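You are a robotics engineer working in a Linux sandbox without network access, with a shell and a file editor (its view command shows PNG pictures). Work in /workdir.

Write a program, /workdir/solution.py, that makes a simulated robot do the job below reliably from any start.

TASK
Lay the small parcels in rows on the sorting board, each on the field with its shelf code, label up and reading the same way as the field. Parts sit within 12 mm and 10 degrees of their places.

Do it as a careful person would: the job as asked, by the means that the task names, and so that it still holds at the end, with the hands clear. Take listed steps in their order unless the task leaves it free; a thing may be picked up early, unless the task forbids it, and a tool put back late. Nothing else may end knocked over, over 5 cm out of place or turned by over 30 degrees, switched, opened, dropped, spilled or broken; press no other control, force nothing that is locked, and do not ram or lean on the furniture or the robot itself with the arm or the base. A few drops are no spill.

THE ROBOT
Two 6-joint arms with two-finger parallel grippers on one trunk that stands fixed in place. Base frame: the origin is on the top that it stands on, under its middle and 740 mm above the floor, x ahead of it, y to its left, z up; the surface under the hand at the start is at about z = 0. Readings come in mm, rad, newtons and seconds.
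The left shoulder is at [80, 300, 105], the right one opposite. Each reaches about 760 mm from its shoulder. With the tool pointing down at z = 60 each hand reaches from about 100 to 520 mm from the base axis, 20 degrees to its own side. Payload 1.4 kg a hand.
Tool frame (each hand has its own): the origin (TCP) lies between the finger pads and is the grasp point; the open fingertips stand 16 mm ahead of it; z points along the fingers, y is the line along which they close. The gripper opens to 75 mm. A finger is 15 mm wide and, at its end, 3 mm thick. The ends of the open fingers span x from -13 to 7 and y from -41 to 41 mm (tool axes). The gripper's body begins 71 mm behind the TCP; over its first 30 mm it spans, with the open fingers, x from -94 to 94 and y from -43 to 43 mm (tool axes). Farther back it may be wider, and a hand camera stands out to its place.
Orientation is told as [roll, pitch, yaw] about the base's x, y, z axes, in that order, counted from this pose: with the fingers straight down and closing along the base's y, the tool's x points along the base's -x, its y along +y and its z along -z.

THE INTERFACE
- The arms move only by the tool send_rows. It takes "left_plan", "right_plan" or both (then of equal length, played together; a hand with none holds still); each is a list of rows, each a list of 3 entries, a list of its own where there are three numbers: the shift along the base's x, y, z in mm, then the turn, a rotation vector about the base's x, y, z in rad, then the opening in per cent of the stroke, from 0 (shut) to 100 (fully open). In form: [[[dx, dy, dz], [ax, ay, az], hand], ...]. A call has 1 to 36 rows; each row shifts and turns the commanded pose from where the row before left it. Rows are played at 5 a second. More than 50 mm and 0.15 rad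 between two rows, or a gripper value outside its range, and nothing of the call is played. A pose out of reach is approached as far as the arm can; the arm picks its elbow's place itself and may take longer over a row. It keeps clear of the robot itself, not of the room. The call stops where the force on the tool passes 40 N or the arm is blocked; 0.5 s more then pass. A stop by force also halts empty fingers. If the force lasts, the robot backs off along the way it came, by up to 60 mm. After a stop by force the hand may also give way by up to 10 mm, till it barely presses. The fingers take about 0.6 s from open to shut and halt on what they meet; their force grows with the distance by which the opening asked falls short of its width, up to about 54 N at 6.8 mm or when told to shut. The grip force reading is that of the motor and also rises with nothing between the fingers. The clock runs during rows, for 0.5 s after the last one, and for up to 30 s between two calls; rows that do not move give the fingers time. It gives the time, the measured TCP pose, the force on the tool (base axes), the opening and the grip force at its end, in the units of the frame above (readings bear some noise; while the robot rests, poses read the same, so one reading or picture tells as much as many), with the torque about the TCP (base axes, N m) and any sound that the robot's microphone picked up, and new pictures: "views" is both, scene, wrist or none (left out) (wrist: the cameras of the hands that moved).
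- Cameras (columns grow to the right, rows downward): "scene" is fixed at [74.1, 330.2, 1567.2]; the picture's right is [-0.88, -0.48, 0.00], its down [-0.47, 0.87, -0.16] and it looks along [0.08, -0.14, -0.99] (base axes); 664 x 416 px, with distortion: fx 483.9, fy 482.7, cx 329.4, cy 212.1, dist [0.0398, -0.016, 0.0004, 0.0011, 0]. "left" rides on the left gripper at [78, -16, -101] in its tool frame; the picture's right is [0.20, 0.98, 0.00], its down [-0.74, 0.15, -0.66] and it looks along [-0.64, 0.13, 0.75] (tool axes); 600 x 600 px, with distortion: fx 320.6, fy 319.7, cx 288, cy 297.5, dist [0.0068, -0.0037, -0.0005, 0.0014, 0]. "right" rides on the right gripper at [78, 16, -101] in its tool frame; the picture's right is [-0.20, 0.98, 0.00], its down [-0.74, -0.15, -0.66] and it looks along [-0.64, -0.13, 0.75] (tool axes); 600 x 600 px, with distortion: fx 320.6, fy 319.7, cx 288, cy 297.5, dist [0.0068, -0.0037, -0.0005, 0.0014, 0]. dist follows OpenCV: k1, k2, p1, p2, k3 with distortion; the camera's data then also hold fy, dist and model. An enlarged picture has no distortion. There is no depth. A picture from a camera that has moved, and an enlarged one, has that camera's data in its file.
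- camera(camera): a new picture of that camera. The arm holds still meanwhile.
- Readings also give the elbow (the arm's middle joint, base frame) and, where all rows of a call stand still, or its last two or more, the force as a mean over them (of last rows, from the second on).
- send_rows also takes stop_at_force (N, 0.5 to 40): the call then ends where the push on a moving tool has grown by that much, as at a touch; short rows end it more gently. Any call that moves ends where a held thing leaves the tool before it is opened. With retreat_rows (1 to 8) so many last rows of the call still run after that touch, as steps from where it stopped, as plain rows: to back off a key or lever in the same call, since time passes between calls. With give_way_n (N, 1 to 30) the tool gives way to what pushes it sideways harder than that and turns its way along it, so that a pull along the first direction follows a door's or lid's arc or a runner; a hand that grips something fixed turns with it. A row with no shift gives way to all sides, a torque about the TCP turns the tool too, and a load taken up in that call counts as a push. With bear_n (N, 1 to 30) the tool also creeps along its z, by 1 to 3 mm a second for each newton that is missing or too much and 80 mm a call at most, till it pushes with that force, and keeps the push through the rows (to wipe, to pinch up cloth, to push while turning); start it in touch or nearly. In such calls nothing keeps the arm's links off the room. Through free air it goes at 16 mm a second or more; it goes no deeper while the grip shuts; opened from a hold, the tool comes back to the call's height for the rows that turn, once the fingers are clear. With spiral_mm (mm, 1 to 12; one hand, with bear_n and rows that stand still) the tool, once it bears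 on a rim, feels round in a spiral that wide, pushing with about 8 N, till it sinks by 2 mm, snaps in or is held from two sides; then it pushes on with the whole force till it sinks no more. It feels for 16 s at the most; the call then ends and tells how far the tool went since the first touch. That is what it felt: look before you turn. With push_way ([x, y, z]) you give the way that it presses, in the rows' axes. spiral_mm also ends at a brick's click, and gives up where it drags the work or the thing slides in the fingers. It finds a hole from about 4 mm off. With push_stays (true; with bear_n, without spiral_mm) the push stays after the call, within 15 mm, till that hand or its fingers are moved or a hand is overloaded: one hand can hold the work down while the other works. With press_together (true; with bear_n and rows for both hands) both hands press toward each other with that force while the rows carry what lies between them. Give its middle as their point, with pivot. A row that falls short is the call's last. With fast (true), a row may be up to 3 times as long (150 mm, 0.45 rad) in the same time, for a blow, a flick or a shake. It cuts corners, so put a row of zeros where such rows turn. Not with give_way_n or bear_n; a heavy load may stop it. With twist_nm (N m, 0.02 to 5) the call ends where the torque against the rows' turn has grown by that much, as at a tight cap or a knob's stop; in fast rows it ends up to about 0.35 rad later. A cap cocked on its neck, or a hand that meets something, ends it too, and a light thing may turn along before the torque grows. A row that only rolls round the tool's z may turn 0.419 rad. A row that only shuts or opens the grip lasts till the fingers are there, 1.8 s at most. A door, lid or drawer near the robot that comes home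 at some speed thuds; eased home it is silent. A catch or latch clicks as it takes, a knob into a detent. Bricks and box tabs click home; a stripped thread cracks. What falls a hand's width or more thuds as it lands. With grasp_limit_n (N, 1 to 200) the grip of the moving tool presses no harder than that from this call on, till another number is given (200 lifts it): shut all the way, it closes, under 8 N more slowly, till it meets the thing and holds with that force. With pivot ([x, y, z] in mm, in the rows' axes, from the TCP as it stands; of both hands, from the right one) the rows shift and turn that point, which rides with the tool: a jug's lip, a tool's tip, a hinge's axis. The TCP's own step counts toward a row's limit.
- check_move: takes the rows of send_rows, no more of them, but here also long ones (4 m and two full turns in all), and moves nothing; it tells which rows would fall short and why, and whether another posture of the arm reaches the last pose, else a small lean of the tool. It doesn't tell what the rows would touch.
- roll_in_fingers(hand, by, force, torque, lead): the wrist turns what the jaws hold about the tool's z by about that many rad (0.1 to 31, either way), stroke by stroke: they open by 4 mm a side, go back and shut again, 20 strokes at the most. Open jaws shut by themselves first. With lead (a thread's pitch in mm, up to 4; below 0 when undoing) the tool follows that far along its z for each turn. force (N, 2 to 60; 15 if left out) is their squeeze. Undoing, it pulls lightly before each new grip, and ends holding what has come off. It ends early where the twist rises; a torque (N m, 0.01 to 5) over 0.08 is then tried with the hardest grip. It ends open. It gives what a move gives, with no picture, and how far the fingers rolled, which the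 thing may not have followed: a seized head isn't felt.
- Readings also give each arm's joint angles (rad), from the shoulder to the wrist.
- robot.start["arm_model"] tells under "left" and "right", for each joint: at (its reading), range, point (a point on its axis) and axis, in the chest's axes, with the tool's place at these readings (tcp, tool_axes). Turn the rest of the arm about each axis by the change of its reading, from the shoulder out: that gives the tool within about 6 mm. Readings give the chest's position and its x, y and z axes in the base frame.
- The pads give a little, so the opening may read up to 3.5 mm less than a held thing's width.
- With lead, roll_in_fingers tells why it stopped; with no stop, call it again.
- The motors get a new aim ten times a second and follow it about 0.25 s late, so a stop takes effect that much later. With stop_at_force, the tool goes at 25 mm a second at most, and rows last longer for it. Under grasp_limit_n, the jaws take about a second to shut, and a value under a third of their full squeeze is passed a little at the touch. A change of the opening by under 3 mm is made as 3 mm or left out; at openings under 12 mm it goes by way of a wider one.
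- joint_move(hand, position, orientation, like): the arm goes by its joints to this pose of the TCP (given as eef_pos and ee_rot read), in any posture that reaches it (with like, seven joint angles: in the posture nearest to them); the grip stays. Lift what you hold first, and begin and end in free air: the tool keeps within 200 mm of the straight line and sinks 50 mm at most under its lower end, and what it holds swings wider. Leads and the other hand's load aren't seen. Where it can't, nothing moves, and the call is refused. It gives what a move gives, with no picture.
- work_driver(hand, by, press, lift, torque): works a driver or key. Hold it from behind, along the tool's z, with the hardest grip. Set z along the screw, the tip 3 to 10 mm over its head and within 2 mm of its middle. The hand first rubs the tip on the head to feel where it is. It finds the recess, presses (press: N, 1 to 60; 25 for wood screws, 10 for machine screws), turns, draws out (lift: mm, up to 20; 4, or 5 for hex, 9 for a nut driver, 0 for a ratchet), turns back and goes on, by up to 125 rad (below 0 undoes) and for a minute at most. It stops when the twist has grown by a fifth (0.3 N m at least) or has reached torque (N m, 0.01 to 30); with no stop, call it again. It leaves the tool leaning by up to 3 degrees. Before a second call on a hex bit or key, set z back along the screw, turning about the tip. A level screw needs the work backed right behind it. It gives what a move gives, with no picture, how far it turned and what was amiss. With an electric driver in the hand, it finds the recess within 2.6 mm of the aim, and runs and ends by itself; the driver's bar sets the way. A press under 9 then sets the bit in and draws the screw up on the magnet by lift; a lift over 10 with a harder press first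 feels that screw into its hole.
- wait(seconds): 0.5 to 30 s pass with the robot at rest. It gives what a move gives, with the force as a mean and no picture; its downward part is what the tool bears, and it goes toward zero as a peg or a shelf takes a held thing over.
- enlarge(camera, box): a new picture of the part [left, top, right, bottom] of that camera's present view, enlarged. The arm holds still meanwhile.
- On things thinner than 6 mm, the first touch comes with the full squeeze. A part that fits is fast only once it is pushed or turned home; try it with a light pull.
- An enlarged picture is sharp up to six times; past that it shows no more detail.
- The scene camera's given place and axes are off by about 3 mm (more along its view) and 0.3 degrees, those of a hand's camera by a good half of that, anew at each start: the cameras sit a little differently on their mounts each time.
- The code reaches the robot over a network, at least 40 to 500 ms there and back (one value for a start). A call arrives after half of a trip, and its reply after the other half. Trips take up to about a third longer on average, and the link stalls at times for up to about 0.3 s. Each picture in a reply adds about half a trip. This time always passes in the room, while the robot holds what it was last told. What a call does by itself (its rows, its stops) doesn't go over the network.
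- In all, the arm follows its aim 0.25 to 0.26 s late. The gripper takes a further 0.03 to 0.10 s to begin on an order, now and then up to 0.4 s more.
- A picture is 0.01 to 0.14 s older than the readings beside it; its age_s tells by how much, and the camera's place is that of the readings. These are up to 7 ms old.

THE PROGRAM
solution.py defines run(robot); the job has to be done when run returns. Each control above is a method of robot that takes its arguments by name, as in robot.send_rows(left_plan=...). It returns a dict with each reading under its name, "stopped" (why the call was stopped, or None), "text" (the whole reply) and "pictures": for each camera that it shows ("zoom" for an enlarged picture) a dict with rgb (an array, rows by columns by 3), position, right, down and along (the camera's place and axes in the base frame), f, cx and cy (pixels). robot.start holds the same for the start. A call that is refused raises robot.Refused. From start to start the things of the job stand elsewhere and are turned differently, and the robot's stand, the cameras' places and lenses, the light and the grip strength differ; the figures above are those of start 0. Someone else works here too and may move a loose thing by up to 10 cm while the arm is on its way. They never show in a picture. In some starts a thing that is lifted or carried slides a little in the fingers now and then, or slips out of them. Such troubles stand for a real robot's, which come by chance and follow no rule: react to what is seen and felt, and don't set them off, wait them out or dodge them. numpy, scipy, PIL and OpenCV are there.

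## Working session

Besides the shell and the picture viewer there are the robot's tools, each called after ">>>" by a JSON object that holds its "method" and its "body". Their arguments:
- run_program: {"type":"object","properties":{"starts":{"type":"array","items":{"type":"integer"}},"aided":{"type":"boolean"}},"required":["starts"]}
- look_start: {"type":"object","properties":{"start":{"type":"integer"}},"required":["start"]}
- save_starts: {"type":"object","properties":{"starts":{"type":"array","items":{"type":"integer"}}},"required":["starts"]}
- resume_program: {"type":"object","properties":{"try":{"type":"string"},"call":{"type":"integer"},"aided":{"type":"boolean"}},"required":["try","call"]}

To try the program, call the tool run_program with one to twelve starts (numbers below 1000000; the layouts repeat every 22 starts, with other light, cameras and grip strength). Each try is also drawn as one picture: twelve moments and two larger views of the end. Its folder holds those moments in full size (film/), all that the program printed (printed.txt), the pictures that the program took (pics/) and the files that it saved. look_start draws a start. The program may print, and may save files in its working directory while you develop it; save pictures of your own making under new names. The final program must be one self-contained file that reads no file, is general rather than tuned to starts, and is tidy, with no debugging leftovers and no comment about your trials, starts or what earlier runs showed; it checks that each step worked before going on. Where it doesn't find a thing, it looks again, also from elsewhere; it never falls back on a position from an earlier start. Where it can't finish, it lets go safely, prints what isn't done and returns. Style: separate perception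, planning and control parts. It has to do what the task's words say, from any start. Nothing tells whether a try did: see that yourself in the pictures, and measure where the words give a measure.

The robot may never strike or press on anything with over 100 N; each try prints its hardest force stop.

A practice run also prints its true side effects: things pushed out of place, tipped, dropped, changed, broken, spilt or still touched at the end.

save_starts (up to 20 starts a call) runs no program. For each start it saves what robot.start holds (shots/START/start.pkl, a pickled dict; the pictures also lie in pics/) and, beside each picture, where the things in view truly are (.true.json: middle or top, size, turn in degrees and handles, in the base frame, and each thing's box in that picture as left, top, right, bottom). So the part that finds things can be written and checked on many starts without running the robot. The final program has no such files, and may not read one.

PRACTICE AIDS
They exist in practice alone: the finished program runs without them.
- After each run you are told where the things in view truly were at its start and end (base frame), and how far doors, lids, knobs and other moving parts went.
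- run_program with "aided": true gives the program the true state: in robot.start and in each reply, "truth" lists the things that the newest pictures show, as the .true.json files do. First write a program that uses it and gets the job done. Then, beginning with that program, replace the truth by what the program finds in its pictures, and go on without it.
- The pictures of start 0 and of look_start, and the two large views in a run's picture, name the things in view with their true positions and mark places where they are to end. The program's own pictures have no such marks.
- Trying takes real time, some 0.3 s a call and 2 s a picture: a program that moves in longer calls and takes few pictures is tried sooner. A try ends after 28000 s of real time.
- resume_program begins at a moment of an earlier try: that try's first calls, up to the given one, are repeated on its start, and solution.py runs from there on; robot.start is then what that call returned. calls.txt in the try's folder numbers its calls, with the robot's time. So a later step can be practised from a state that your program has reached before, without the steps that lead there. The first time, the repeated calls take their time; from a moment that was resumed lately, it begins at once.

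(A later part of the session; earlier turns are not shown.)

View /workdir/tmp/a.png

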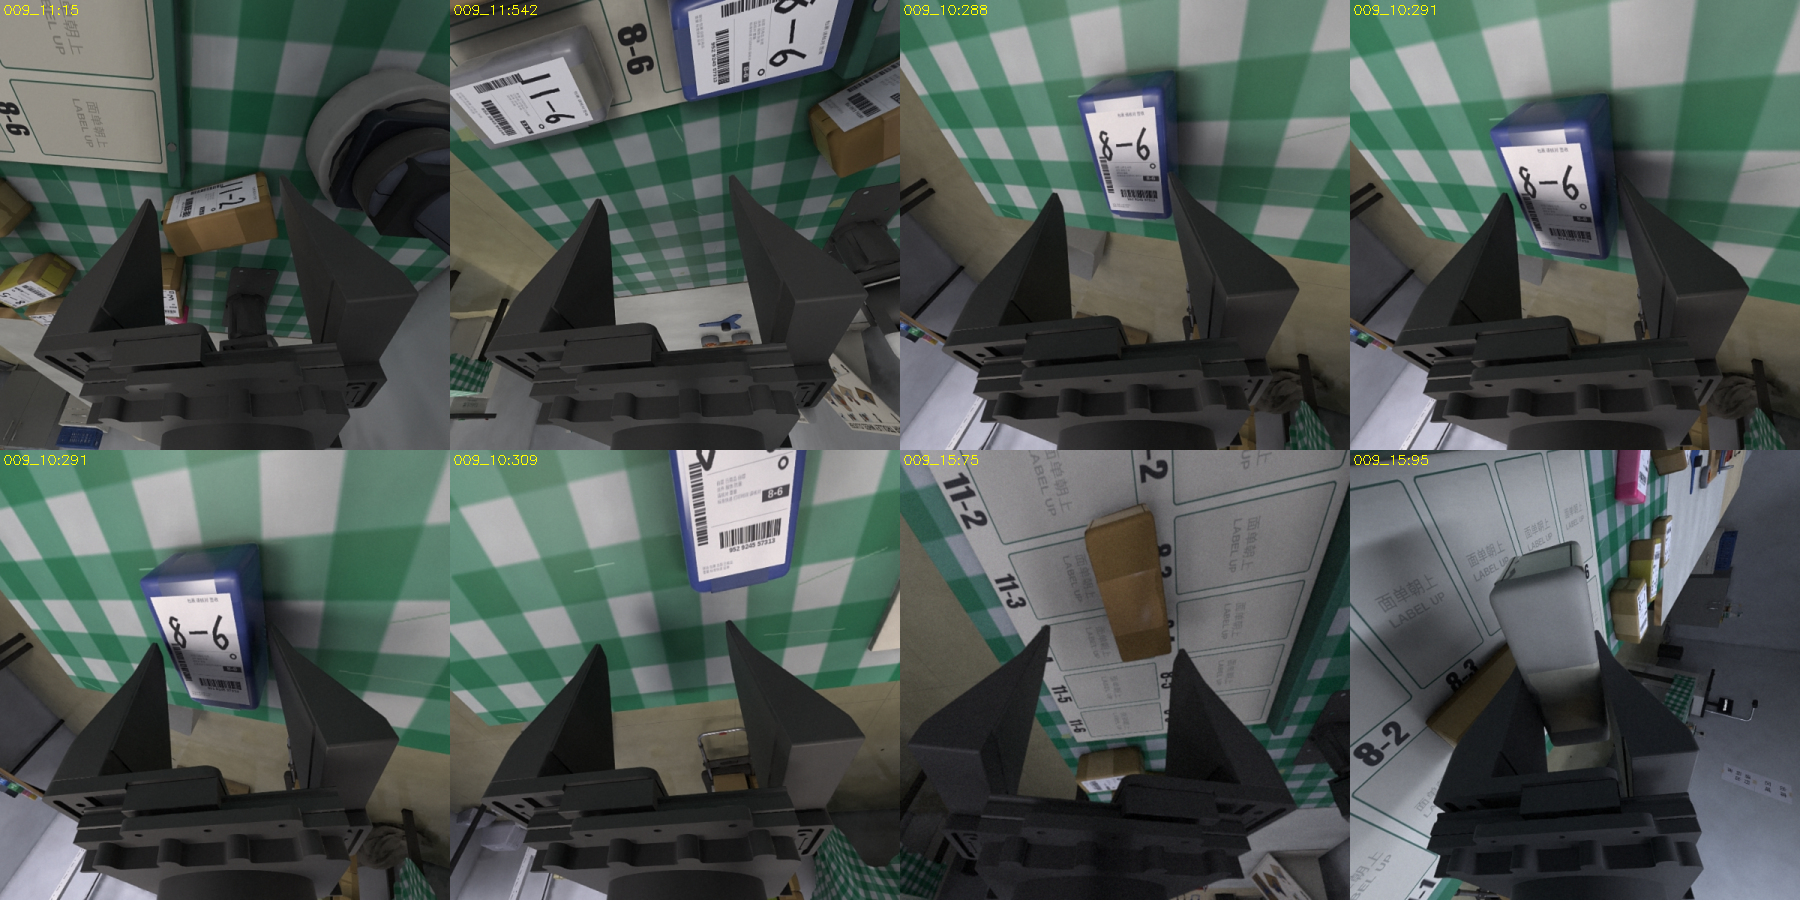

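```bash
cd /workdir; wc -l src/*.py; ls runs | tail -30; ls dev; cat src/00_geometry.py src/05_robot.py
```

```text
  115 src/00_geometry.py
  139 src/05_robot.py
  274 src/10_views.py
  182 src/20_table.py
  136 src/25_reading.py
  113 src/30_labels.py
  126 src/35_outlines.py
  250 src/40_scene.py
  270 src/50_planning.py
  107 src/60_control.py
  288 src/70_job.py
 2000 total
002_start1
003_start0
004_start0
005_start0
006_start0
007_start10
007_start15
007_start2
007_start5
008_start0
009_start1
009_start10
009_start11
009_start12
009_start15
009_start2
009_start22
009_start5
build.sh
debug.py
ed.py
exp1.py
exp2.py
grab_views.py
kin0.py
load.py
mont.py
pics.py
rep.py
t_box.py
t_cal.py
t_lab.py
t_loc.py
t_plan.py
t_plan2.py
tr.sh
v0.py
"""Sorts small parcels onto the coded fields of a board, label up and reading like the field.

Parts: geometry, perception (pictures to places), planning (places to moves), control (moves to
rows) and the job that ties them together. Lengths are in mm, angles in rad, poses 4 x 4 matrices.
The frame of anything printed has x to the reader's right, y up the page and z out of the print.
"""
import itertools
from dataclasses import dataclass, field, replace
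from functools import cached_property

import cv2
import numpy as np
from scipy.optimize import linear_sum_assignment, minimize
from scipy.spatial.transform import Rotation

# ======================================================================================
# Geometry
# ======================================================================================

SIDES = ("left", "right")
DOWN = np.diag([-1.0, 1.0, -1.0, 1.0])


def shift(x=0.0, y=0.0, z=0.0):
    pose = np.eye(4)
    pose[:3, 3] = x, y, z
    return pose


def turn(axis, angle):
    i, j = {"x": (1, 2), "y": (2, 0), "z": (0, 1)}[axis]
    pose = np.eye(4)
    pose[i, i] = pose[j, j] = np.cos(angle)
    pose[j, i] = np.sin(angle)
    pose[i, j] = -pose[j, i]
    return pose


def level(x, y, z, yaw):
    return shift(x, y, z) @ turn("z", yaw)


def inverse(pose):
    out = np.eye(4)
    out[:3, :3] = pose[:3, :3].T
    out[:3, 3] = -pose[:3, :3].T @ pose[:3, 3]
    return out


def apply(pose, points):
    return np.asarray(points) @ pose[:3, :3].T + pose[:3, 3]


def from_step(step):
    """Pose of a six-vector: a shift followed by a rotation vector."""
    pose = shift(*step[:3])
    pose[:3, :3] = Rotation.from_rotvec(step[3:]).as_matrix()
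    return pose


def to_step(pose):
    return np.r_[pose[:3, 3], Rotation.from_matrix(pose[:3, :3]).as_rotvec()]


def difference(start, goal):
    """Shift and rotation vector, both in base axes, that lead from one pose to another."""
    rotation = Rotation.from_matrix(goal[:3, :3] @ start[:3, :3].T).as_rotvec()
    return np.r_[goal[:3, 3] - start[:3, 3], rotation]


def moved(pose, step):
    out = pose.copy()
    out[:3, 3] += step[:3]
    out[:3, :3] = Rotation.from_rotvec(step[3:]).as_matrix() @ pose[:3, :3]
    return out


def gap(a, b):
    """Distance and angle between two poses."""
    step = difference(a, b)
    return np.linalg.norm(step[:3]), np.linalg.norm(step[3:])


def yaw_of(pose):
    return np.arctan2(pose[1, 0] - pose[0, 1], pose[0, 0] + pose[1, 1])


def tilt_of(pose):
    return np.arccos(np.clip(pose[2, 2], -1, 1))


def wrap(angle, period=2 * np.pi):
    return (angle + period / 2) % period - period / 2


CORNERS = np.array(list(itertools.product((-0.5, 0.5), (-0.5, 0.5), (-1.0, 0.0))))


@dataclass(eq=False)
class Box:
    """A cuboid, given by the pose of the middle of its top and its size along that pose's axes."""
    pose: np.ndarray
    size: np.ndarray

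    def corners(self, margin=0.0):
        return apply(self.pose @ shift(z=margin), CORNERS * (self.size + 2 * margin))

    def distance(self, points):
        """Signed distance of points from the surface."""
        local = apply(inverse(self.pose), points)
        local[..., 2] += self.size[2] / 2
        excess = np.abs(local) - self.size / 2
        return np.linalg.norm(np.maximum(excess, 0), axis=-1) + np.minimum(excess.max(-1), 0)


# ======================================================================================
# Geometry: the robot
# ======================================================================================

UPPER_ARM, FOREARM, WRIST_LINK, SHOULDER_OFFSET, ELBOW_BEND = 264.1, 252.2, 73.9, 20.0, 0.2399
WRIST_TO_TOOL = shift(44.0, 0.0, 166.4)
MOUNTS = {"left": np.array([60.0, 300.0, 105.0]), "right": np.array([60.0, -300.0, 105.0])}
MIRROR = {"left": 1.0, "right": -1.0}
# Joints: swing, shoulder, elbow, wrist pitch, wrist lean and tool roll.
# Near full stretch the arm tracks badly, so plans keep the elbow bent, and rows keep it a little bent.
JOINT_LOW = np.array([-2.58, -1.53, ELBOW_BEND + 0.45, -1.535, -1.535, -2.059])
JOINT_HIGH = np.array([2.58, 2.05, 3.05, 1.535, 1.535, 2.059])
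LEAST_FOLD = 0.33
STROKE, TIP = 75.0, 16.0
# A finger's sections: the distance from its end, its span along the tool's x and its thickness.
FINGER = np.array([(0, -13, 7, 3), (15, -25, 7, 5), (30, -37, 8, 8), (45, -49, 8, 12), (62, -62, 8, 25), (82, -78, 8, 27)], float)
TRUNK = [Box(level(0, 0, 40, 0), np.array([112.0, 112.0, 40.0])), Box(level(0, 0, 700, 0), np.array([70.0, 70.0, 700.0]))]
FOOTINGS = [Box(level(*mount[:2], height, 0), np.array([*size, height])) for mount in MOUNTS.values()
            for size, height in (((76.0, 204.0), 22.0), ((80.0, 80.0), 150.0))]


def link_frames(side, joints):
    """Poses of shoulder, elbow, wrist, hand and tool."""
    swing, shoulder, elbow, pitch, lean, roll = joints
    frames = [shift(*MOUNTS[side]) @ turn("z", swing) @ shift(x=SHOULDER_OFFSET) @ turn("y", shoulder)]
    frames.append(frames[-1] @ shift(z=UPPER_ARM) @ turn("y", elbow - ELBOW_BEND))
    frames.append(frames[-1] @ shift(z=FOREARM) @ turn("y", pitch + ELBOW_BEND))
    frames.append(frames[-1] @ shift(z=WRIST_LINK) @ turn("y", -np.pi) @ turn("x", lean) @ turn("z", roll) @ DOWN)
    return frames + [frames[-1] @ WRIST_TO_TOOL]


def forward(side, joints):
    return link_frames(side, joints)[-1]


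def joints_for(side, poses, least_fold=0.0):
    """Joint angles for one or many tool poses; where the arm is too short, it is stretched out."""
    hand = poses @ inverse(WRIST_TO_TOOL) @ DOWN
    x, y, z = np.moveaxis(hand[..., :3, 3] - MOUNTS[side], -1, 0)
    swing = np.arctan2(y, x)
    cos, sin = np.cos(swing)[..., None], np.sin(swing)[..., None]
    outward, across = cos * hand[..., 0, :3] + sin * hand[..., 1, :3], cos * hand[..., 1, :3] - sin * hand[..., 0, :3]
    pitch = np.pi + np.arctan2(outward[..., 2], hand[..., 2, 2])
    r, z = np.hypot(x, y) - SHOULDER_OFFSET - WRIST_LINK * np.sin(pitch), z - WRIST_LINK * np.cos(pitch)
    fold = (r * r + z * z - UPPER_ARM ** 2 - FOREARM ** 2) / (2 * UPPER_ARM * FOREARM)
    fold = np.arccos(np.clip(fold, -1, np.cos(least_fold)))
    shoulder = np.arctan2(r, z) - np.arctan2(FOREARM * np.sin(fold), UPPER_ARM + FOREARM * np.cos(fold))
    elbow = fold + ELBOW_BEND
    return np.stack([swing, shoulder, elbow, pitch - shoulder - elbow, -np.arcsin(np.clip(across[..., 2], -1, 1)),
                     np.arctan2(across[..., 0], across[..., 1])], -1)


def joint_room(joints):
    """How far the joints are from their nearest limit."""
    return np.minimum(joints - JOINT_LOW, JOINT_HIGH - joints).min(-1)


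def attainable(side, pose):
    """The pose, or one near it that the joints allow."""
    joints = joints_for(side, pose, LEAST_FOLD)
    return forward(side, np.clip(joints, JOINT_LOW * (1, 1, 0, 1, 1, 1), JOINT_HIGH))


def finger_points(opening):
    """Points on each finger, in the tool's frame."""
    finger = np.array([(x, opening / 2 + y, TIP - back) for back, low, high, thickness in FINGER
                       for x in np.linspace(low, high, 2 + int((high - low) // 22)) for y in (0.0, thickness)])
    return finger, finger * (1, -1, 1)


def hand_points(side, opening):
    """Points on fingers, body and camera, in the tool's frame."""
    body = list(itertools.product(np.linspace(-94, 6, 5), np.linspace(-43, 43, 4), (-71, -110, -160)))
    camera = np.array(list(itertools.product((-20, 20), repeat=3))) + (78, -16 * MIRROR[side], -104)
    return np.vstack([*finger_points(opening), body, camera, [(45, -10 * MIRROR[side], -100)]])


def arm_boxes(side, joints):
    """Boxes that enclose an arm."""
    shoulder, elbow, wrist, _, tool = link_frames(side, joints)
    links = ((shoulder, UPPER_ARM), (elbow, FOREARM), (wrist, WRIST_LINK))
    return [Box(frame @ shift(z=length + 42), np.array([100.0, 96.0, length + 84])) for frame, length in links] + [
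        Box(tool @ shift(z=TIP), np.array([200.0, 130.0, 200.0]))]


class Calibration:
    """Learns from located pictures where an arm's tool truly is for a pose that its motors read."""

    # Likely sizes of the errors: the base's pose, each joint's zero, three sags and the tool's place.
    SPREAD = np.array([6.0, 6.0, 3.0, 0.006, 0.006, 0.008] + [0.035] * 6 + [0.02] * 3 + [1.5] * 3)
    NOISE = np.array([1.2, 1.2, 1.2, 0.007, 0.007, 0.007])

    def __init__(self, side):
        self.side, self.samples = side, []
        self.errors, self.rest = np.zeros(len(self.SPREAD)), np.zeros(6)

    @staticmethod
    def _offsets(joints, errors):
        """What the joints are off by: a fixed part, and the sag under the weight that each one bears."""
        levers = np.sin(np.cumsum(joints[..., 1:4], -1) - (0, ELBOW_BEND, 0)) * (0.9, 0.85, 0.5)
        offsets = np.broadcast_to(errors[6:12], joints.shape).copy()
        offsets[..., 1:4] += errors[12:15] * np.cumsum(levers[..., ::-1], -1)[..., ::-1]
        return offsets

    def _model(self, joints, errors):
        return from_step(errors[:6]) @ forward(self.side, joints + self._offsets(joints, errors)) @ shift(*errors[15:])

    def learn(self, read, true):
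        joints = joints_for(self.side, read)
        self.samples = self.samples[-19:] + [(joints, true)]

        def misses(errors):
            return np.concatenate([difference(self._model(q, errors), pose) / self.NOISE for q, pose in self.samples])

        miss = misses(self.errors)
        slopes = np.transpose([(miss - misses(self.errors + 0.1 * step)) / 0.1 for step in np.diag(self.SPREAD)])
        scaled, trust = np.zeros(len(self.SPREAD)), np.ones(len(miss))
        for _ in range(4):
            weighted = slopes.T * trust
            scaled = np.linalg.solve(weighted @ slopes + np.eye(len(scaled)), weighted @ miss - self.errors / self.SPREAD)
            trust = 1 / (1 + ((miss - slopes @ scaled) / 3) ** 2)
        self.errors = self.errors + scaled * self.SPREAD
        self.rest = difference(self._model(joints, self.errors), true)

    def true(self, read):
        if not self.samples:
            return read
        nearness = np.exp(-np.sum(np.square(np.divide(gap(read, self.samples[-1][1]), (200.0, 0.8)))))
        return moved(self._model(joints_for(self.side, read), self.errors), nearness * self.rest)

    def joints(self, poses):
        """About what the joints must read for one or many true poses."""
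        joints = joints_for(self.side, inverse(from_step(self.errors[:6])) @ poses @ shift(*-self.errors[15:]))
        return joints - self._offsets(joints, self.errors)

    def read(self, true):
        """The pose to ask of the motors for a true pose."""
        read = forward(self.side, self.joints(true))
        return moved(read, difference(self.true(read), true))
```

```bash
cd /workdir; cat src/10_views.py src/20_table.py
```

```text
# ======================================================================================
# Perception: views and planar alignment
# ======================================================================================

def blur(image, sigma):
    return cv2.GaussianBlur(image.astype(np.float32), (0, 0), sigma)


def masked_blur(image, weight, sigma):
    weight = weight.astype(np.float32)
    if image.ndim == 3:
        return blur(image * weight[..., None], sigma) / (blur(weight, sigma)[..., None] + 1e-6)
    return blur(image * weight, sigma) / (blur(weight, sigma) + 1e-6)


def disc(radius):
    size = 2 * int(round(radius)) + 1
    return cv2.getStructuringElement(cv2.MORPH_ELLIPSE, (size, size))


def morph(mask, operation, radius):
    return cv2.morphologyEx(mask.astype(np.uint8), operation, disc(radius)) > 0


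def log_colour(rgb):
    return np.log(rgb.astype(np.float32) + 6.0)


def fill_hull(image, pixels, value):
    hull = cv2.convexHull(np.clip(pixels, -2e4, 2e4).astype(np.float32))
    cv2.fillConvexPoly(image, np.round(hull).astype(np.int32), value)


@dataclass(eq=False)
class Sheet:
    """A pixel grid laid on a plane, centred on the origin of the plane's frame."""
    pose: np.ndarray
    shape: tuple
    pitch: float

    @classmethod
    def covering(cls, pose, width, height, pitch):
        return cls(pose, (int(round(height / pitch)), int(round(width / pitch))), pitch)

    def local(self, pixels=None):
        if pixels is None:
            pixels = np.stack(np.meshgrid(np.arange(self.shape[1]), np.arange(self.shape[0])), -1)
        pixels = np.asarray(pixels, np.float32)
        x = (pixels[..., 0] - (self.shape[1] - 1) / 2) * self.pitch
        y = ((self.shape[0] - 1) / 2 - pixels[..., 1]) * self.pitch
        return np.stack([x, y, np.zeros_like(x)], -1)

    def points(self, pixels=None):
        return apply(self.pose, self.local(pixels))

    def pixels(self, points):
        local = apply(inverse(self.pose), points) / self.pitch
        return np.stack([local[..., 0] + (self.shape[1] - 1) / 2,
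                         (self.shape[0] - 1) / 2 - local[..., 1]], -1)

    def sample(self, image, points):
        where = self.pixels(points).astype(np.float32)
        return cv2.remap(image, where[..., 0], where[..., 1], cv2.INTER_LINEAR)

    def frame_of(self, rectangle):
        """Pose and size of an OpenCV rotated rectangle, with y along its longer side."""
        centre, size, angle = rectangle
        yaw = -np.radians(angle) + (np.pi / 2 if size[0] > size[1] else 0.0)
        return self.pose @ level(*self.local(centre), yaw), np.sort(size) * self.pitch


class View:
    """A picture without lens distortion, with its camera's pose and a mask of the usable pixels."""

    def __init__(self, rgb, pose, matrix, usable=None):
        self.rgb, self.pose, self.matrix = rgb, pose, matrix
        self.usable = np.ones(rgb.shape[:2], np.uint8) if usable is None else usable

    @classmethod
    def of(cls, picture):
        left, _, right = np.linalg.svd(np.array([picture["right"], picture["down"], picture["along"]]).T)
        pose = shift(*picture["position"])
        pose[:3, :3] = left @ right
        matrix = np.array([[picture["f"], 0, picture["cx"]],
                           [0, picture.get("fy", picture["f"]), picture["cy"]], [0, 0, 1]], float)
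        rgb = np.ascontiguousarray(picture["rgb"])
        usable = np.zeros(rgb.shape[:2], np.uint8)
        usable[2:-2, 2:-2] = 1
        if picture.get("dist") is not None:
            lens = np.array(picture["dist"], float)
            rgb, usable = cv2.undistort(rgb, matrix, lens), cv2.undistort(usable, matrix, lens)
        return cls(rgb, pose, matrix, usable)

    @classmethod
    def from_hand(cls, picture, read, tool, opening):
        """A hand camera's view, moved with the tool from its read pose to a better one, less the gripper."""
        view = cls.of(picture)
        view.pose = tool @ inverse(read) @ view.pose
        view.usable[int(view.project(apply(tool, (10, 0, -66)))[1]):] = 0
        for finger in finger_points(opening):
            fill_hull(view.usable, view.project(apply(tool, finger)), 0)
        view.usable = cv2.erode(view.usable, disc(6))
        return view

    @property
    def eye(self):
        return self.pose[:3, 3]

    @cached_property
    def shade(self):
        return log_colour(blur(self.rgb[..., :2].mean(-1), 0.8))

    def project(self, points):
        rays = apply(inverse(self.pose), points) @ self.matrix.T
        return rays[..., :2] / np.maximum(rays[..., 2:], 1.0)

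    def on_plane(self, pixels, height):
        """The points at that height which show at these pixels."""
        pixels = np.asarray(pixels, float)
        rays = np.concatenate([pixels, np.ones_like(pixels[..., :1])], -1)
        rays = rays @ np.linalg.inv(self.matrix).T @ self.pose[:3, :3].T
        return self.eye + rays * (height - self.eye[2]) / np.minimum(rays[..., 2:], -1e-3)

    def sample(self, points, image=None, usable=None):
        where = np.clip(self.project(points), -10, 2e4).astype(np.float32)
        image = self.rgb if image is None else image
        usable = self.usable if usable is None else usable
        return (cv2.remap(image, where[..., 0], where[..., 1], cv2.INTER_LINEAR, borderMode=cv2.BORDER_REPLICATE),
                cv2.remap(usable, where[..., 0], where[..., 1], cv2.INTER_NEAREST) > 0)

    def coarseness(self, pose, points):
        """Most mm a pixel with which points of a frame's plane, given in that frame, are seen."""
        eye = apply(inverse(pose), self.eye)
        depth = apply(inverse(self.pose) @ pose, points)[..., 2]
        slant = np.linalg.norm(points - eye, axis=-1) / max(eye[2], 1e-3)
        return np.where(depth > 0, depth * slant / self.matrix[0, 0], np.inf)

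    def without(self, boxes, margin):
        """The usable mask, less what these boxes cover."""
        usable = self.usable.copy()
        for box in boxes:
            corners = box.corners(margin)
            if apply(inverse(self.pose), corners)[:, 2].max() > 10:
                fill_hull(usable, self.project(corners), 0)
        return usable


def overhead_view(overview, tiles, sheet):
    """Joins enlarged tiles of one camera to a single view straight down whose pixels are the sheet's."""
    points = sheet.points().astype(np.float32)
    coarse, seen = overview.sample(points)
    rgb, sharp = coarse.copy(), np.zeros(sheet.shape, np.uint8)
    for tile in tiles:
        height, width = tile.rgb.shape[:2]
        outline = sheet.pixels(tile.on_plane([[0, 0], [width, 0], [0, height], [width, height]], 0.0))
        low = np.maximum(outline.min(0), 0).astype(int)
        high = np.minimum(outline.max(0), sheet.shape[::-1]).astype(int)
        if np.any(high - low < 8):
            continue
        window = np.s_[low[1]:high[1], low[0]:high[0]]
        fine, inside = tile.sample(points[window])
        both = inside & seen[window]
        if both.any():
            gain = coarse[window][both].mean(0) / np.maximum(fine[both].mean(0), 1.0)
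            rgb[window][inside] = np.clip(fine[inside] * gain, 0, 255)
            sharp[window][inside] = 1
    pose = sheet.pose @ turn("x", np.pi)
    pose[:3, 3] = overview.eye
    focal, (cx, cy) = overview.eye[2] / sheet.pitch, sheet.pixels(overview.eye)
    return View(rgb, pose, np.array([[focal, 0, cx], [0, focal, cy], [0, 0, 1]]), sharp)


def tile_boxes(view, points, pitch):
    """Boxes to enlarge so that the points are seen at about this many mm a pixel."""
    height, width = view.rgb.shape[:2]
    pixels = view.project(points)
    pixels = pixels[np.all((pixels >= 0) & (pixels < (width, height)), 1)]
    size = np.array([width, height]) / np.clip(view.eye[2] / view.matrix[0, 0] / pitch, 1.0, 6.0)
    boxes = []

    def spans(values, length):
        count = int(np.ptp(values) // (length - 6)) + 1
        edges = np.linspace(values.min(), values.max(), count + 1)
        return zip(edges[:-1], edges[1:])

    for top, bottom in spans(pixels[:, 1], size[1]) if len(pixels) else ():
        band = pixels[(pixels[:, 1] >= top - 3) & (pixels[:, 1] <= bottom + 3), 0]
        for left, right in spans(band, size[0]) if len(band) else ():
            corner = np.clip((np.array([left + right, top + bottom]) - size) / 2, 0, (width, height) - size)
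            boxes.append([float(v) for v in (*corner, *(corner + size))])
    return boxes


def contrast(image, mask, sigma):
    """Detail of about the given scale, freed from shading and exposure."""
    detail = masked_blur(image, mask, sigma) - masked_blur(image, mask, 3.5 * sigma)
    return detail / np.sqrt(masked_blur(detail * detail, mask, 5 * sigma) + 0.02 ** 2) * mask


@dataclass(eq=False)
class Fit:
    """Where a pattern was found, how much of it agreed, the area in view and the doubt left in the pose."""
    pose: np.ndarray
    agreement: float = 0.0
    area: float = 0.0
    doubt: np.ndarray = None


@dataclass(eq=False)
class Pattern:
    """Log brightness of a nearly flat surface on a grid centred on its own frame."""
    shade: np.ndarray
    mask: np.ndarray
    pitch: float
    relief: object = 0.0

    @cached_property
    def points(self):
        points = Sheet(None, self.shade.shape, self.pitch).local()
        points[..., 2] = self.relief
        return points

    @property
    def area(self):
        return self.mask.sum() * self.pitch ** 2

    def search(self, view, usable, pose, reach):
        """The pose, shifted in its plane by up to the reach, at which the view is most like the pattern."""
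        margin = int(reach / self.pitch)
        sheet = Sheet(pose, tuple(n + 2 * margin for n in self.shade.shape), self.pitch)
        seen, mask = view.sample(sheet.points(), view.shade, usable)
        mask &= view.coarseness(pose, sheet.local()) < 3 * self.pitch
        likeness = cv2.matchTemplate(contrast(seen, mask, 3), contrast(self.shade, self.mask, 3), cv2.TM_CCORR)
        row, column = np.unravel_index(likeness.argmax(), likeness.shape)
        return pose @ shift((column - margin) * self.pitch, (margin - row) * self.pitch) if likeness.any() else pose

    def fit(self, view, usable, pose, spread, scales):
        """Moves the pose, whose six parts are known to the given spread, until the view shows the pattern there."""
        prior, stiffness = pose, np.diag(1.0 / np.square(spread))
        sharp = self.mask & (view.coarseness(pose, self.points) < 2.2 * self.pitch)
        for sigma in scales:
            for _ in range(6):
                seen, mask = view.sample(apply(pose, self.points), view.shade, usable)
                mask &= sharp
                if mask.sum() < 400:
                    return Fit(prior)
                information, pull, agreement = self._equations(
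                    contrast(self.shade, mask, sigma), contrast(seen, mask, sigma), mask, sigma,
                    apply(inverse(pose), view.eye))
                step = np.linalg.solve(information + stiffness, pull + stiffness @ to_step(inverse(pose) @ prior))
                pose = pose @ from_step(step)
                if np.abs(step * [1, 1, 1, 100, 100, 100]).max() < 0.06 * sigma * self.pitch:
                    break
        doubt = np.sqrt(np.diag(np.linalg.inv(information + stiffness)))
        return Fit(pose, agreement, mask.sum() * self.pitch ** 2, doubt)

    def _equations(self, model, seen, mask, sigma, eye):
        window = 4 * sigma
        energy = blur(model * model + seen * seen, window) / 2 + 0.02
        likeness = blur(model * seen, window) / energy
        inner = morph(mask, cv2.MORPH_ERODE, max(1.0, sigma))
        strength = (model * model)[inner]
        agreement = float((strength * np.clip(likeness[inner], 0, 1)).sum() / (strength.sum() + 1e-6))
        rows, columns = np.gradient((model + seen) / 2, self.pitch)
        weight = (np.clip(likeness + 0.15, 0, 1) ** 3 * inner)[::2, ::2]
        used = weight > 0.01
        gx, gy, error, points = (a[::2, ::2][used] for a in (columns, -rows, model - seen, self.points))
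        gz = (gx * (points[:, 0] - eye[0]) + gy * (points[:, 1] - eye[1])) / eye[2]
        slope = np.stack([gx, gy, gz], 1)
        jacobian = np.hstack([slope, np.cross(points, slope)])
        weighted = jacobian * (weight[used] / (2.0 * sigma * sigma))[:, None]
        return weighted.T @ jacobian, weighted.T @ error, agreement


# ======================================================================================
# Perception: cloth and board
# ======================================================================================

TABLE_FRAME = level(260.0, 0.0, 0.0, np.pi / 2)
SURVEY_SHEET = Sheet.covering(TABLE_FRAME, 1860, 720, 0.75)
MAP_SHEET = Sheet.covering(TABLE_FRAME, 1860, 720, 1.5)
BOARD_TOP = 5.0
RAIL_SIZE = (14.0, 22.0)


def cloth_mask(colour, pitch):
    """Where the cloth's green checks lie."""
    green = blur(colour[..., 1] - np.maximum(colour[..., 0], colour[..., 2] - 0.1), 2.0 / pitch)
    return morph(green > 0.45 * np.percentile(green, 88), cv2.MORPH_OPEN, 5 / pitch)


def cloth_points(view):
    """Points spread over where the cloth seems to lie within the arms' reach."""
    sheet = Sheet.covering(shift(x=-10) @ TABLE_FRAME, 1800, 540, 5.0)
    rgb, seen = view.sample(sheet.points())
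    mask = morph(cloth_mask(log_colour(rgb), sheet.pitch) & seen, cv2.MORPH_CLOSE, 5)
    mask = morph(mask, cv2.MORPH_OPEN, 4)
    if mask.any():
        mask = mask.astype(np.uint8)
        fill_hull(mask, np.argwhere(mask)[:, ::-1], 1)
    return sheet.points()[morph(mask, cv2.MORPH_DILATE, 5)]


def repeat_pattern(colour, weight):
    """Continues a cloth's repeating pattern over the whole image from the pixels with weight."""
    green = (colour[..., 1] - colour[..., 0])[::2, ::2]
    green = (green - masked_blur(green, weight[::2, ::2], 20)) * weight[::2, ::2]
    spectrum = np.abs(np.fft.fft2(green, (1024, 2048)))
    waves = np.stack(np.meshgrid(np.fft.fftfreq(1024), np.fft.fftfreq(2048), indexing="ij"), -1)
    spectrum[np.linalg.norm(waves, axis=-1) < 0.015] = 0
    grid = np.stack(np.meshgrid(*map(np.arange, colour.shape[:2]), indexing="ij"), -1) / 2.0
    u, v = (grid / grid.max((0, 1)) * 2 - 1).transpose(2, 0, 1)
    terms = np.stack([np.ones_like(u), u, v, u * u, u * v, v * v], -1).astype(np.float32)
    bins, cell = 48, 0
    for _ in range(2):
        wave = waves[np.unravel_index(spectrum.argmax(), spectrum.shape)]
        spectrum[np.abs(waves @ wave) > 0.5 * np.linalg.norm(waves, axis=-1) * np.linalg.norm(wave)] = 0
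        phase = 2 * np.pi * grid @ wave
        for _ in range(3):
            beat = green * np.exp(-1j * phase[::2, ::2])
            beat = (blur(beat.real, 22) + 1j * blur(beat.imag, 22))[::5, ::5].ravel()
            trust = np.abs(beat) ** 3
            mean = np.angle((beat * trust).sum())
            rest = np.angle(beat * np.exp(-1j * mean))
            design = terms[::10, ::10].reshape(-1, 6) * trust[:, None]
            phase = phase + mean + terms @ np.linalg.lstsq(design, rest * trust, rcond=None)[0]
        cell = cell * bins + np.floor(phase / (2 * np.pi) * bins).astype(int) % bins
    trust = weight.astype(np.float32)
    for _ in range(4):
        total = np.bincount(cell.ravel(), trust.ravel(), bins * bins) + 1e-6
        tile = np.stack([np.bincount(cell.ravel(), (colour[..., c] * trust).ravel(), bins * bins) / total
                         for c in range(3)], -1)
        model = tile[cell].astype(np.float32)
        trust = weight / (1 + (np.linalg.norm(hue(colour) - hue(model), axis=-1) / 0.08) ** 4)
    return model


def hue(colour):
    """Two colour axes that shade doesn't change: greenness, and blueness apart from it."""
    green = colour[..., 1] - colour[..., 0]
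    return np.stack([green, 2.0 * (colour[..., 2] - colour[..., 0] - 0.7 * green)], -1)


@dataclass(eq=False)
class Board:
    plate: Box
    rail: Box
    fields: dict

    def floor_at(self, pose):
        """The height of what a thing at this pose lies on."""
        return BOARD_TOP if self.plate.distance(np.r_[pose[:2, 3], BOARD_TOP]) < 0.5 else 0.0


def find_fields(view):
    """Poses and sizes of the outlined, empty fields."""
    sheet = Sheet(shift(z=BOARD_TOP) @ SURVEY_SHEET.pose, SURVEY_SHEET.shape, SURVEY_SHEET.pitch)
    rgb, seen = view.sample(sheet.points().astype(np.float32))
    colour = log_colour(blur(rgb, 0.6))
    line = cv2.morphologyEx(colour[..., 0], cv2.MORPH_BLACKHAT, disc(4)) > 0.11
    pale = ~morph(line, cv2.MORPH_DILATE, 1) & ~cloth_mask(colour, sheet.pitch) & seen
    found = []
    for contour in cv2.findContours(pale.astype(np.uint8), cv2.RETR_LIST, cv2.CHAIN_APPROX_SIMPLE)[0]:
        rectangle = cv2.minAreaRect(contour)
        pose, size = sheet.frame_of(rectangle)
        if 55 < size[0] < 100 and 100 < size[1] < 150 and cv2.contourArea(contour) > 0.94 * np.prod(rectangle[1]):
            found.append((pose, size + 3.0))
    if found:
        usual = np.median([size for _, size in found], 0)
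        found = [(pose, size) for pose, size in found if np.abs(size - usual).max() < 3]
    return found


def find_board(view):
    """The board with the pose of each field under its code, or None unless every field reads."""
    found = find_fields(view)
    if len(found) < 4:
        return None
    centres = np.array([pose[:3, 3] for pose, _ in found])
    size = np.median([size for _, size in found], 0)
    yaw = np.angle(sum(np.exp(2j * yaw_of(pose)) for pose, _ in found)) / 2
    best, best_score = None, 0.0
    for heading in (yaw, yaw + np.pi):
        local = apply(turn("z", -heading), centres)[:, :2]
        index = np.zeros_like(local)
        for axis in range(2):
            apart = np.abs(local[:, None, axis] - local[None, :, axis])
            near = apart[(apart > 0.9 * size[axis]) & (apart < 1.6 * size[axis])]
            if len(near):
                index[:, axis] = np.round((local[:, axis] - local[:, axis].min()) / np.median(near))
        lattice = np.linalg.lstsq(np.c_[index, np.ones(len(index))], centres, rcond=None)[0]
        heading = np.arctan2(lattice[0, 1], lattice[0, 0])
        columns, rows = index.max(0).astype(int) + 1
        fields, score = {}, 0.0
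        for row in range(rows):
            poses = [level(*(np.array([column, row, 1]) @ lattice), heading) for column in range(columns)]
            codes, merit = read_row(view, [pose @ shift(y=-size[1] / 2 - 13) for pose in poses])
            fields.update(zip(codes, poses))
            score += merit
        if len(fields) == rows * columns and score > best_score:
            span = np.linalg.norm(lattice[:2], axis=1) * (columns - 1, rows - 1) + size + (20, 35)
            middle = level(*(np.array([(columns - 1) / 2, (rows - 1) / 2, 1]) @ lattice), heading) @ shift(y=-9)
            rail = middle @ shift(y=span[1] / 2 + RAIL_SIZE[0] / 2 - 2, z=RAIL_SIZE[1] - BOARD_TOP)
            best = Board(Box(middle, np.r_[span, BOARD_TOP]), Box(rail, np.r_[span[0], RAIL_SIZE]), fields)
            best_score = score
    return best


class Ground:
    """How the bare table and the empty board look from above; the hand cameras are located on it."""

    def __init__(self, view, board, hidden):
        self.board, sheet = board, MAP_SHEET
        points = sheet.points().astype(np.float32)
        on_board = board.plate.distance(points) < 0.5
        points[on_board, 2] = BOARD_TOP
        rgb, seen = view.sample(points, blur(view.rgb, 0.8), view.without(hidden + [board.rail], 6))
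        colour = log_colour(rgb)
        cloth = morph(cloth_mask(colour, sheet.pitch), cv2.MORPH_CLOSE, 14) & seen & ~on_board
        model = repeat_pattern(colour, cloth)
        green, checks = (contrast(hue(c)[..., 0], seen & ~on_board, 4) for c in (colour, model))
        alike = (blur(green * checks, 10) > 0.5) & cloth
        self.table = self._extent(morph(alike, cv2.MORPH_OPEN, 8) | on_board, hue(colour)[..., 0] - hue(model)[..., 0])
        bare = seen & ~on_board & (np.linalg.norm(hue(colour) - hue(model), axis=-1) < 0.2) & alike
        model += masked_blur(colour - model, bare, 40)
        self.colour = np.where(on_board[..., None], colour, model)
        self.height = points[..., 2].copy()
        self.known = (self.table.distance(sheet.points()) < 0.01) & (seen | ~on_board)
        self.known &= board.rail.distance(sheet.points() + (0, 0, 1)) > 3

    @staticmethod
    def _extent(mask, excess_green):
        mask = morph(mask, cv2.MORPH_DILATE, 8) & (np.abs(blur(excess_green, 1)) < 0.15) | mask
        pose, size = MAP_SHEET.frame_of(cv2.minAreaRect(np.argwhere(morph(mask, cv2.MORPH_OPEN, 6))[:, ::-1]))
        return Box(pose, np.r_[size, 40.0])

    def pattern(self, centre, radius=220):
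        """The part of the map around a point, and its pose."""
        reach = int(radius / MAP_SHEET.pitch)
        middle = np.clip(MAP_SHEET.pixels(centre)[::-1], 0, np.array(MAP_SHEET.shape) - 1).astype(int)
        rows, columns = (np.arange(max(m - reach, 0), min(m + reach, n)) for m, n in zip(middle, MAP_SHEET.shape))
        window = np.ix_(rows, columns)
        pattern = Pattern(self.colour[window][..., :2].mean(-1), self.known[window], MAP_SHEET.pitch, self.height[window])
        return pattern, MAP_SHEET.pose @ shift(*MAP_SHEET.local((columns.mean(), rows.mean())))

    def locate(self, view, usable):
        """The correction to a hand camera's pose that makes its view agree with the map, or None."""
        ahead = view.pose[:2, 2] / max(np.linalg.norm(view.pose[:2, 2]), 0.5)
        pattern, pose = self.pattern(np.r_[view.eye[:2] + 110 * ahead, 0.0])
        for reach in (0, 27):
            start = pattern.search(view, usable, pose, reach) if reach else pose
            fit = pattern.fit(view, usable, start, (20, 20, 10, 0.08, 0.08, 0.08), (5, 3, 1.5))
            distance, angle = gap(pose, fit.pose)
            if fit.agreement > 0.66 and np.all(fit.doubt < (1, 1, 1.5, 0.015, 0.015, 0.01)) and distance < 32 and angle < 0.16:
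                return pose @ inverse(fit.pose)
        return None
```

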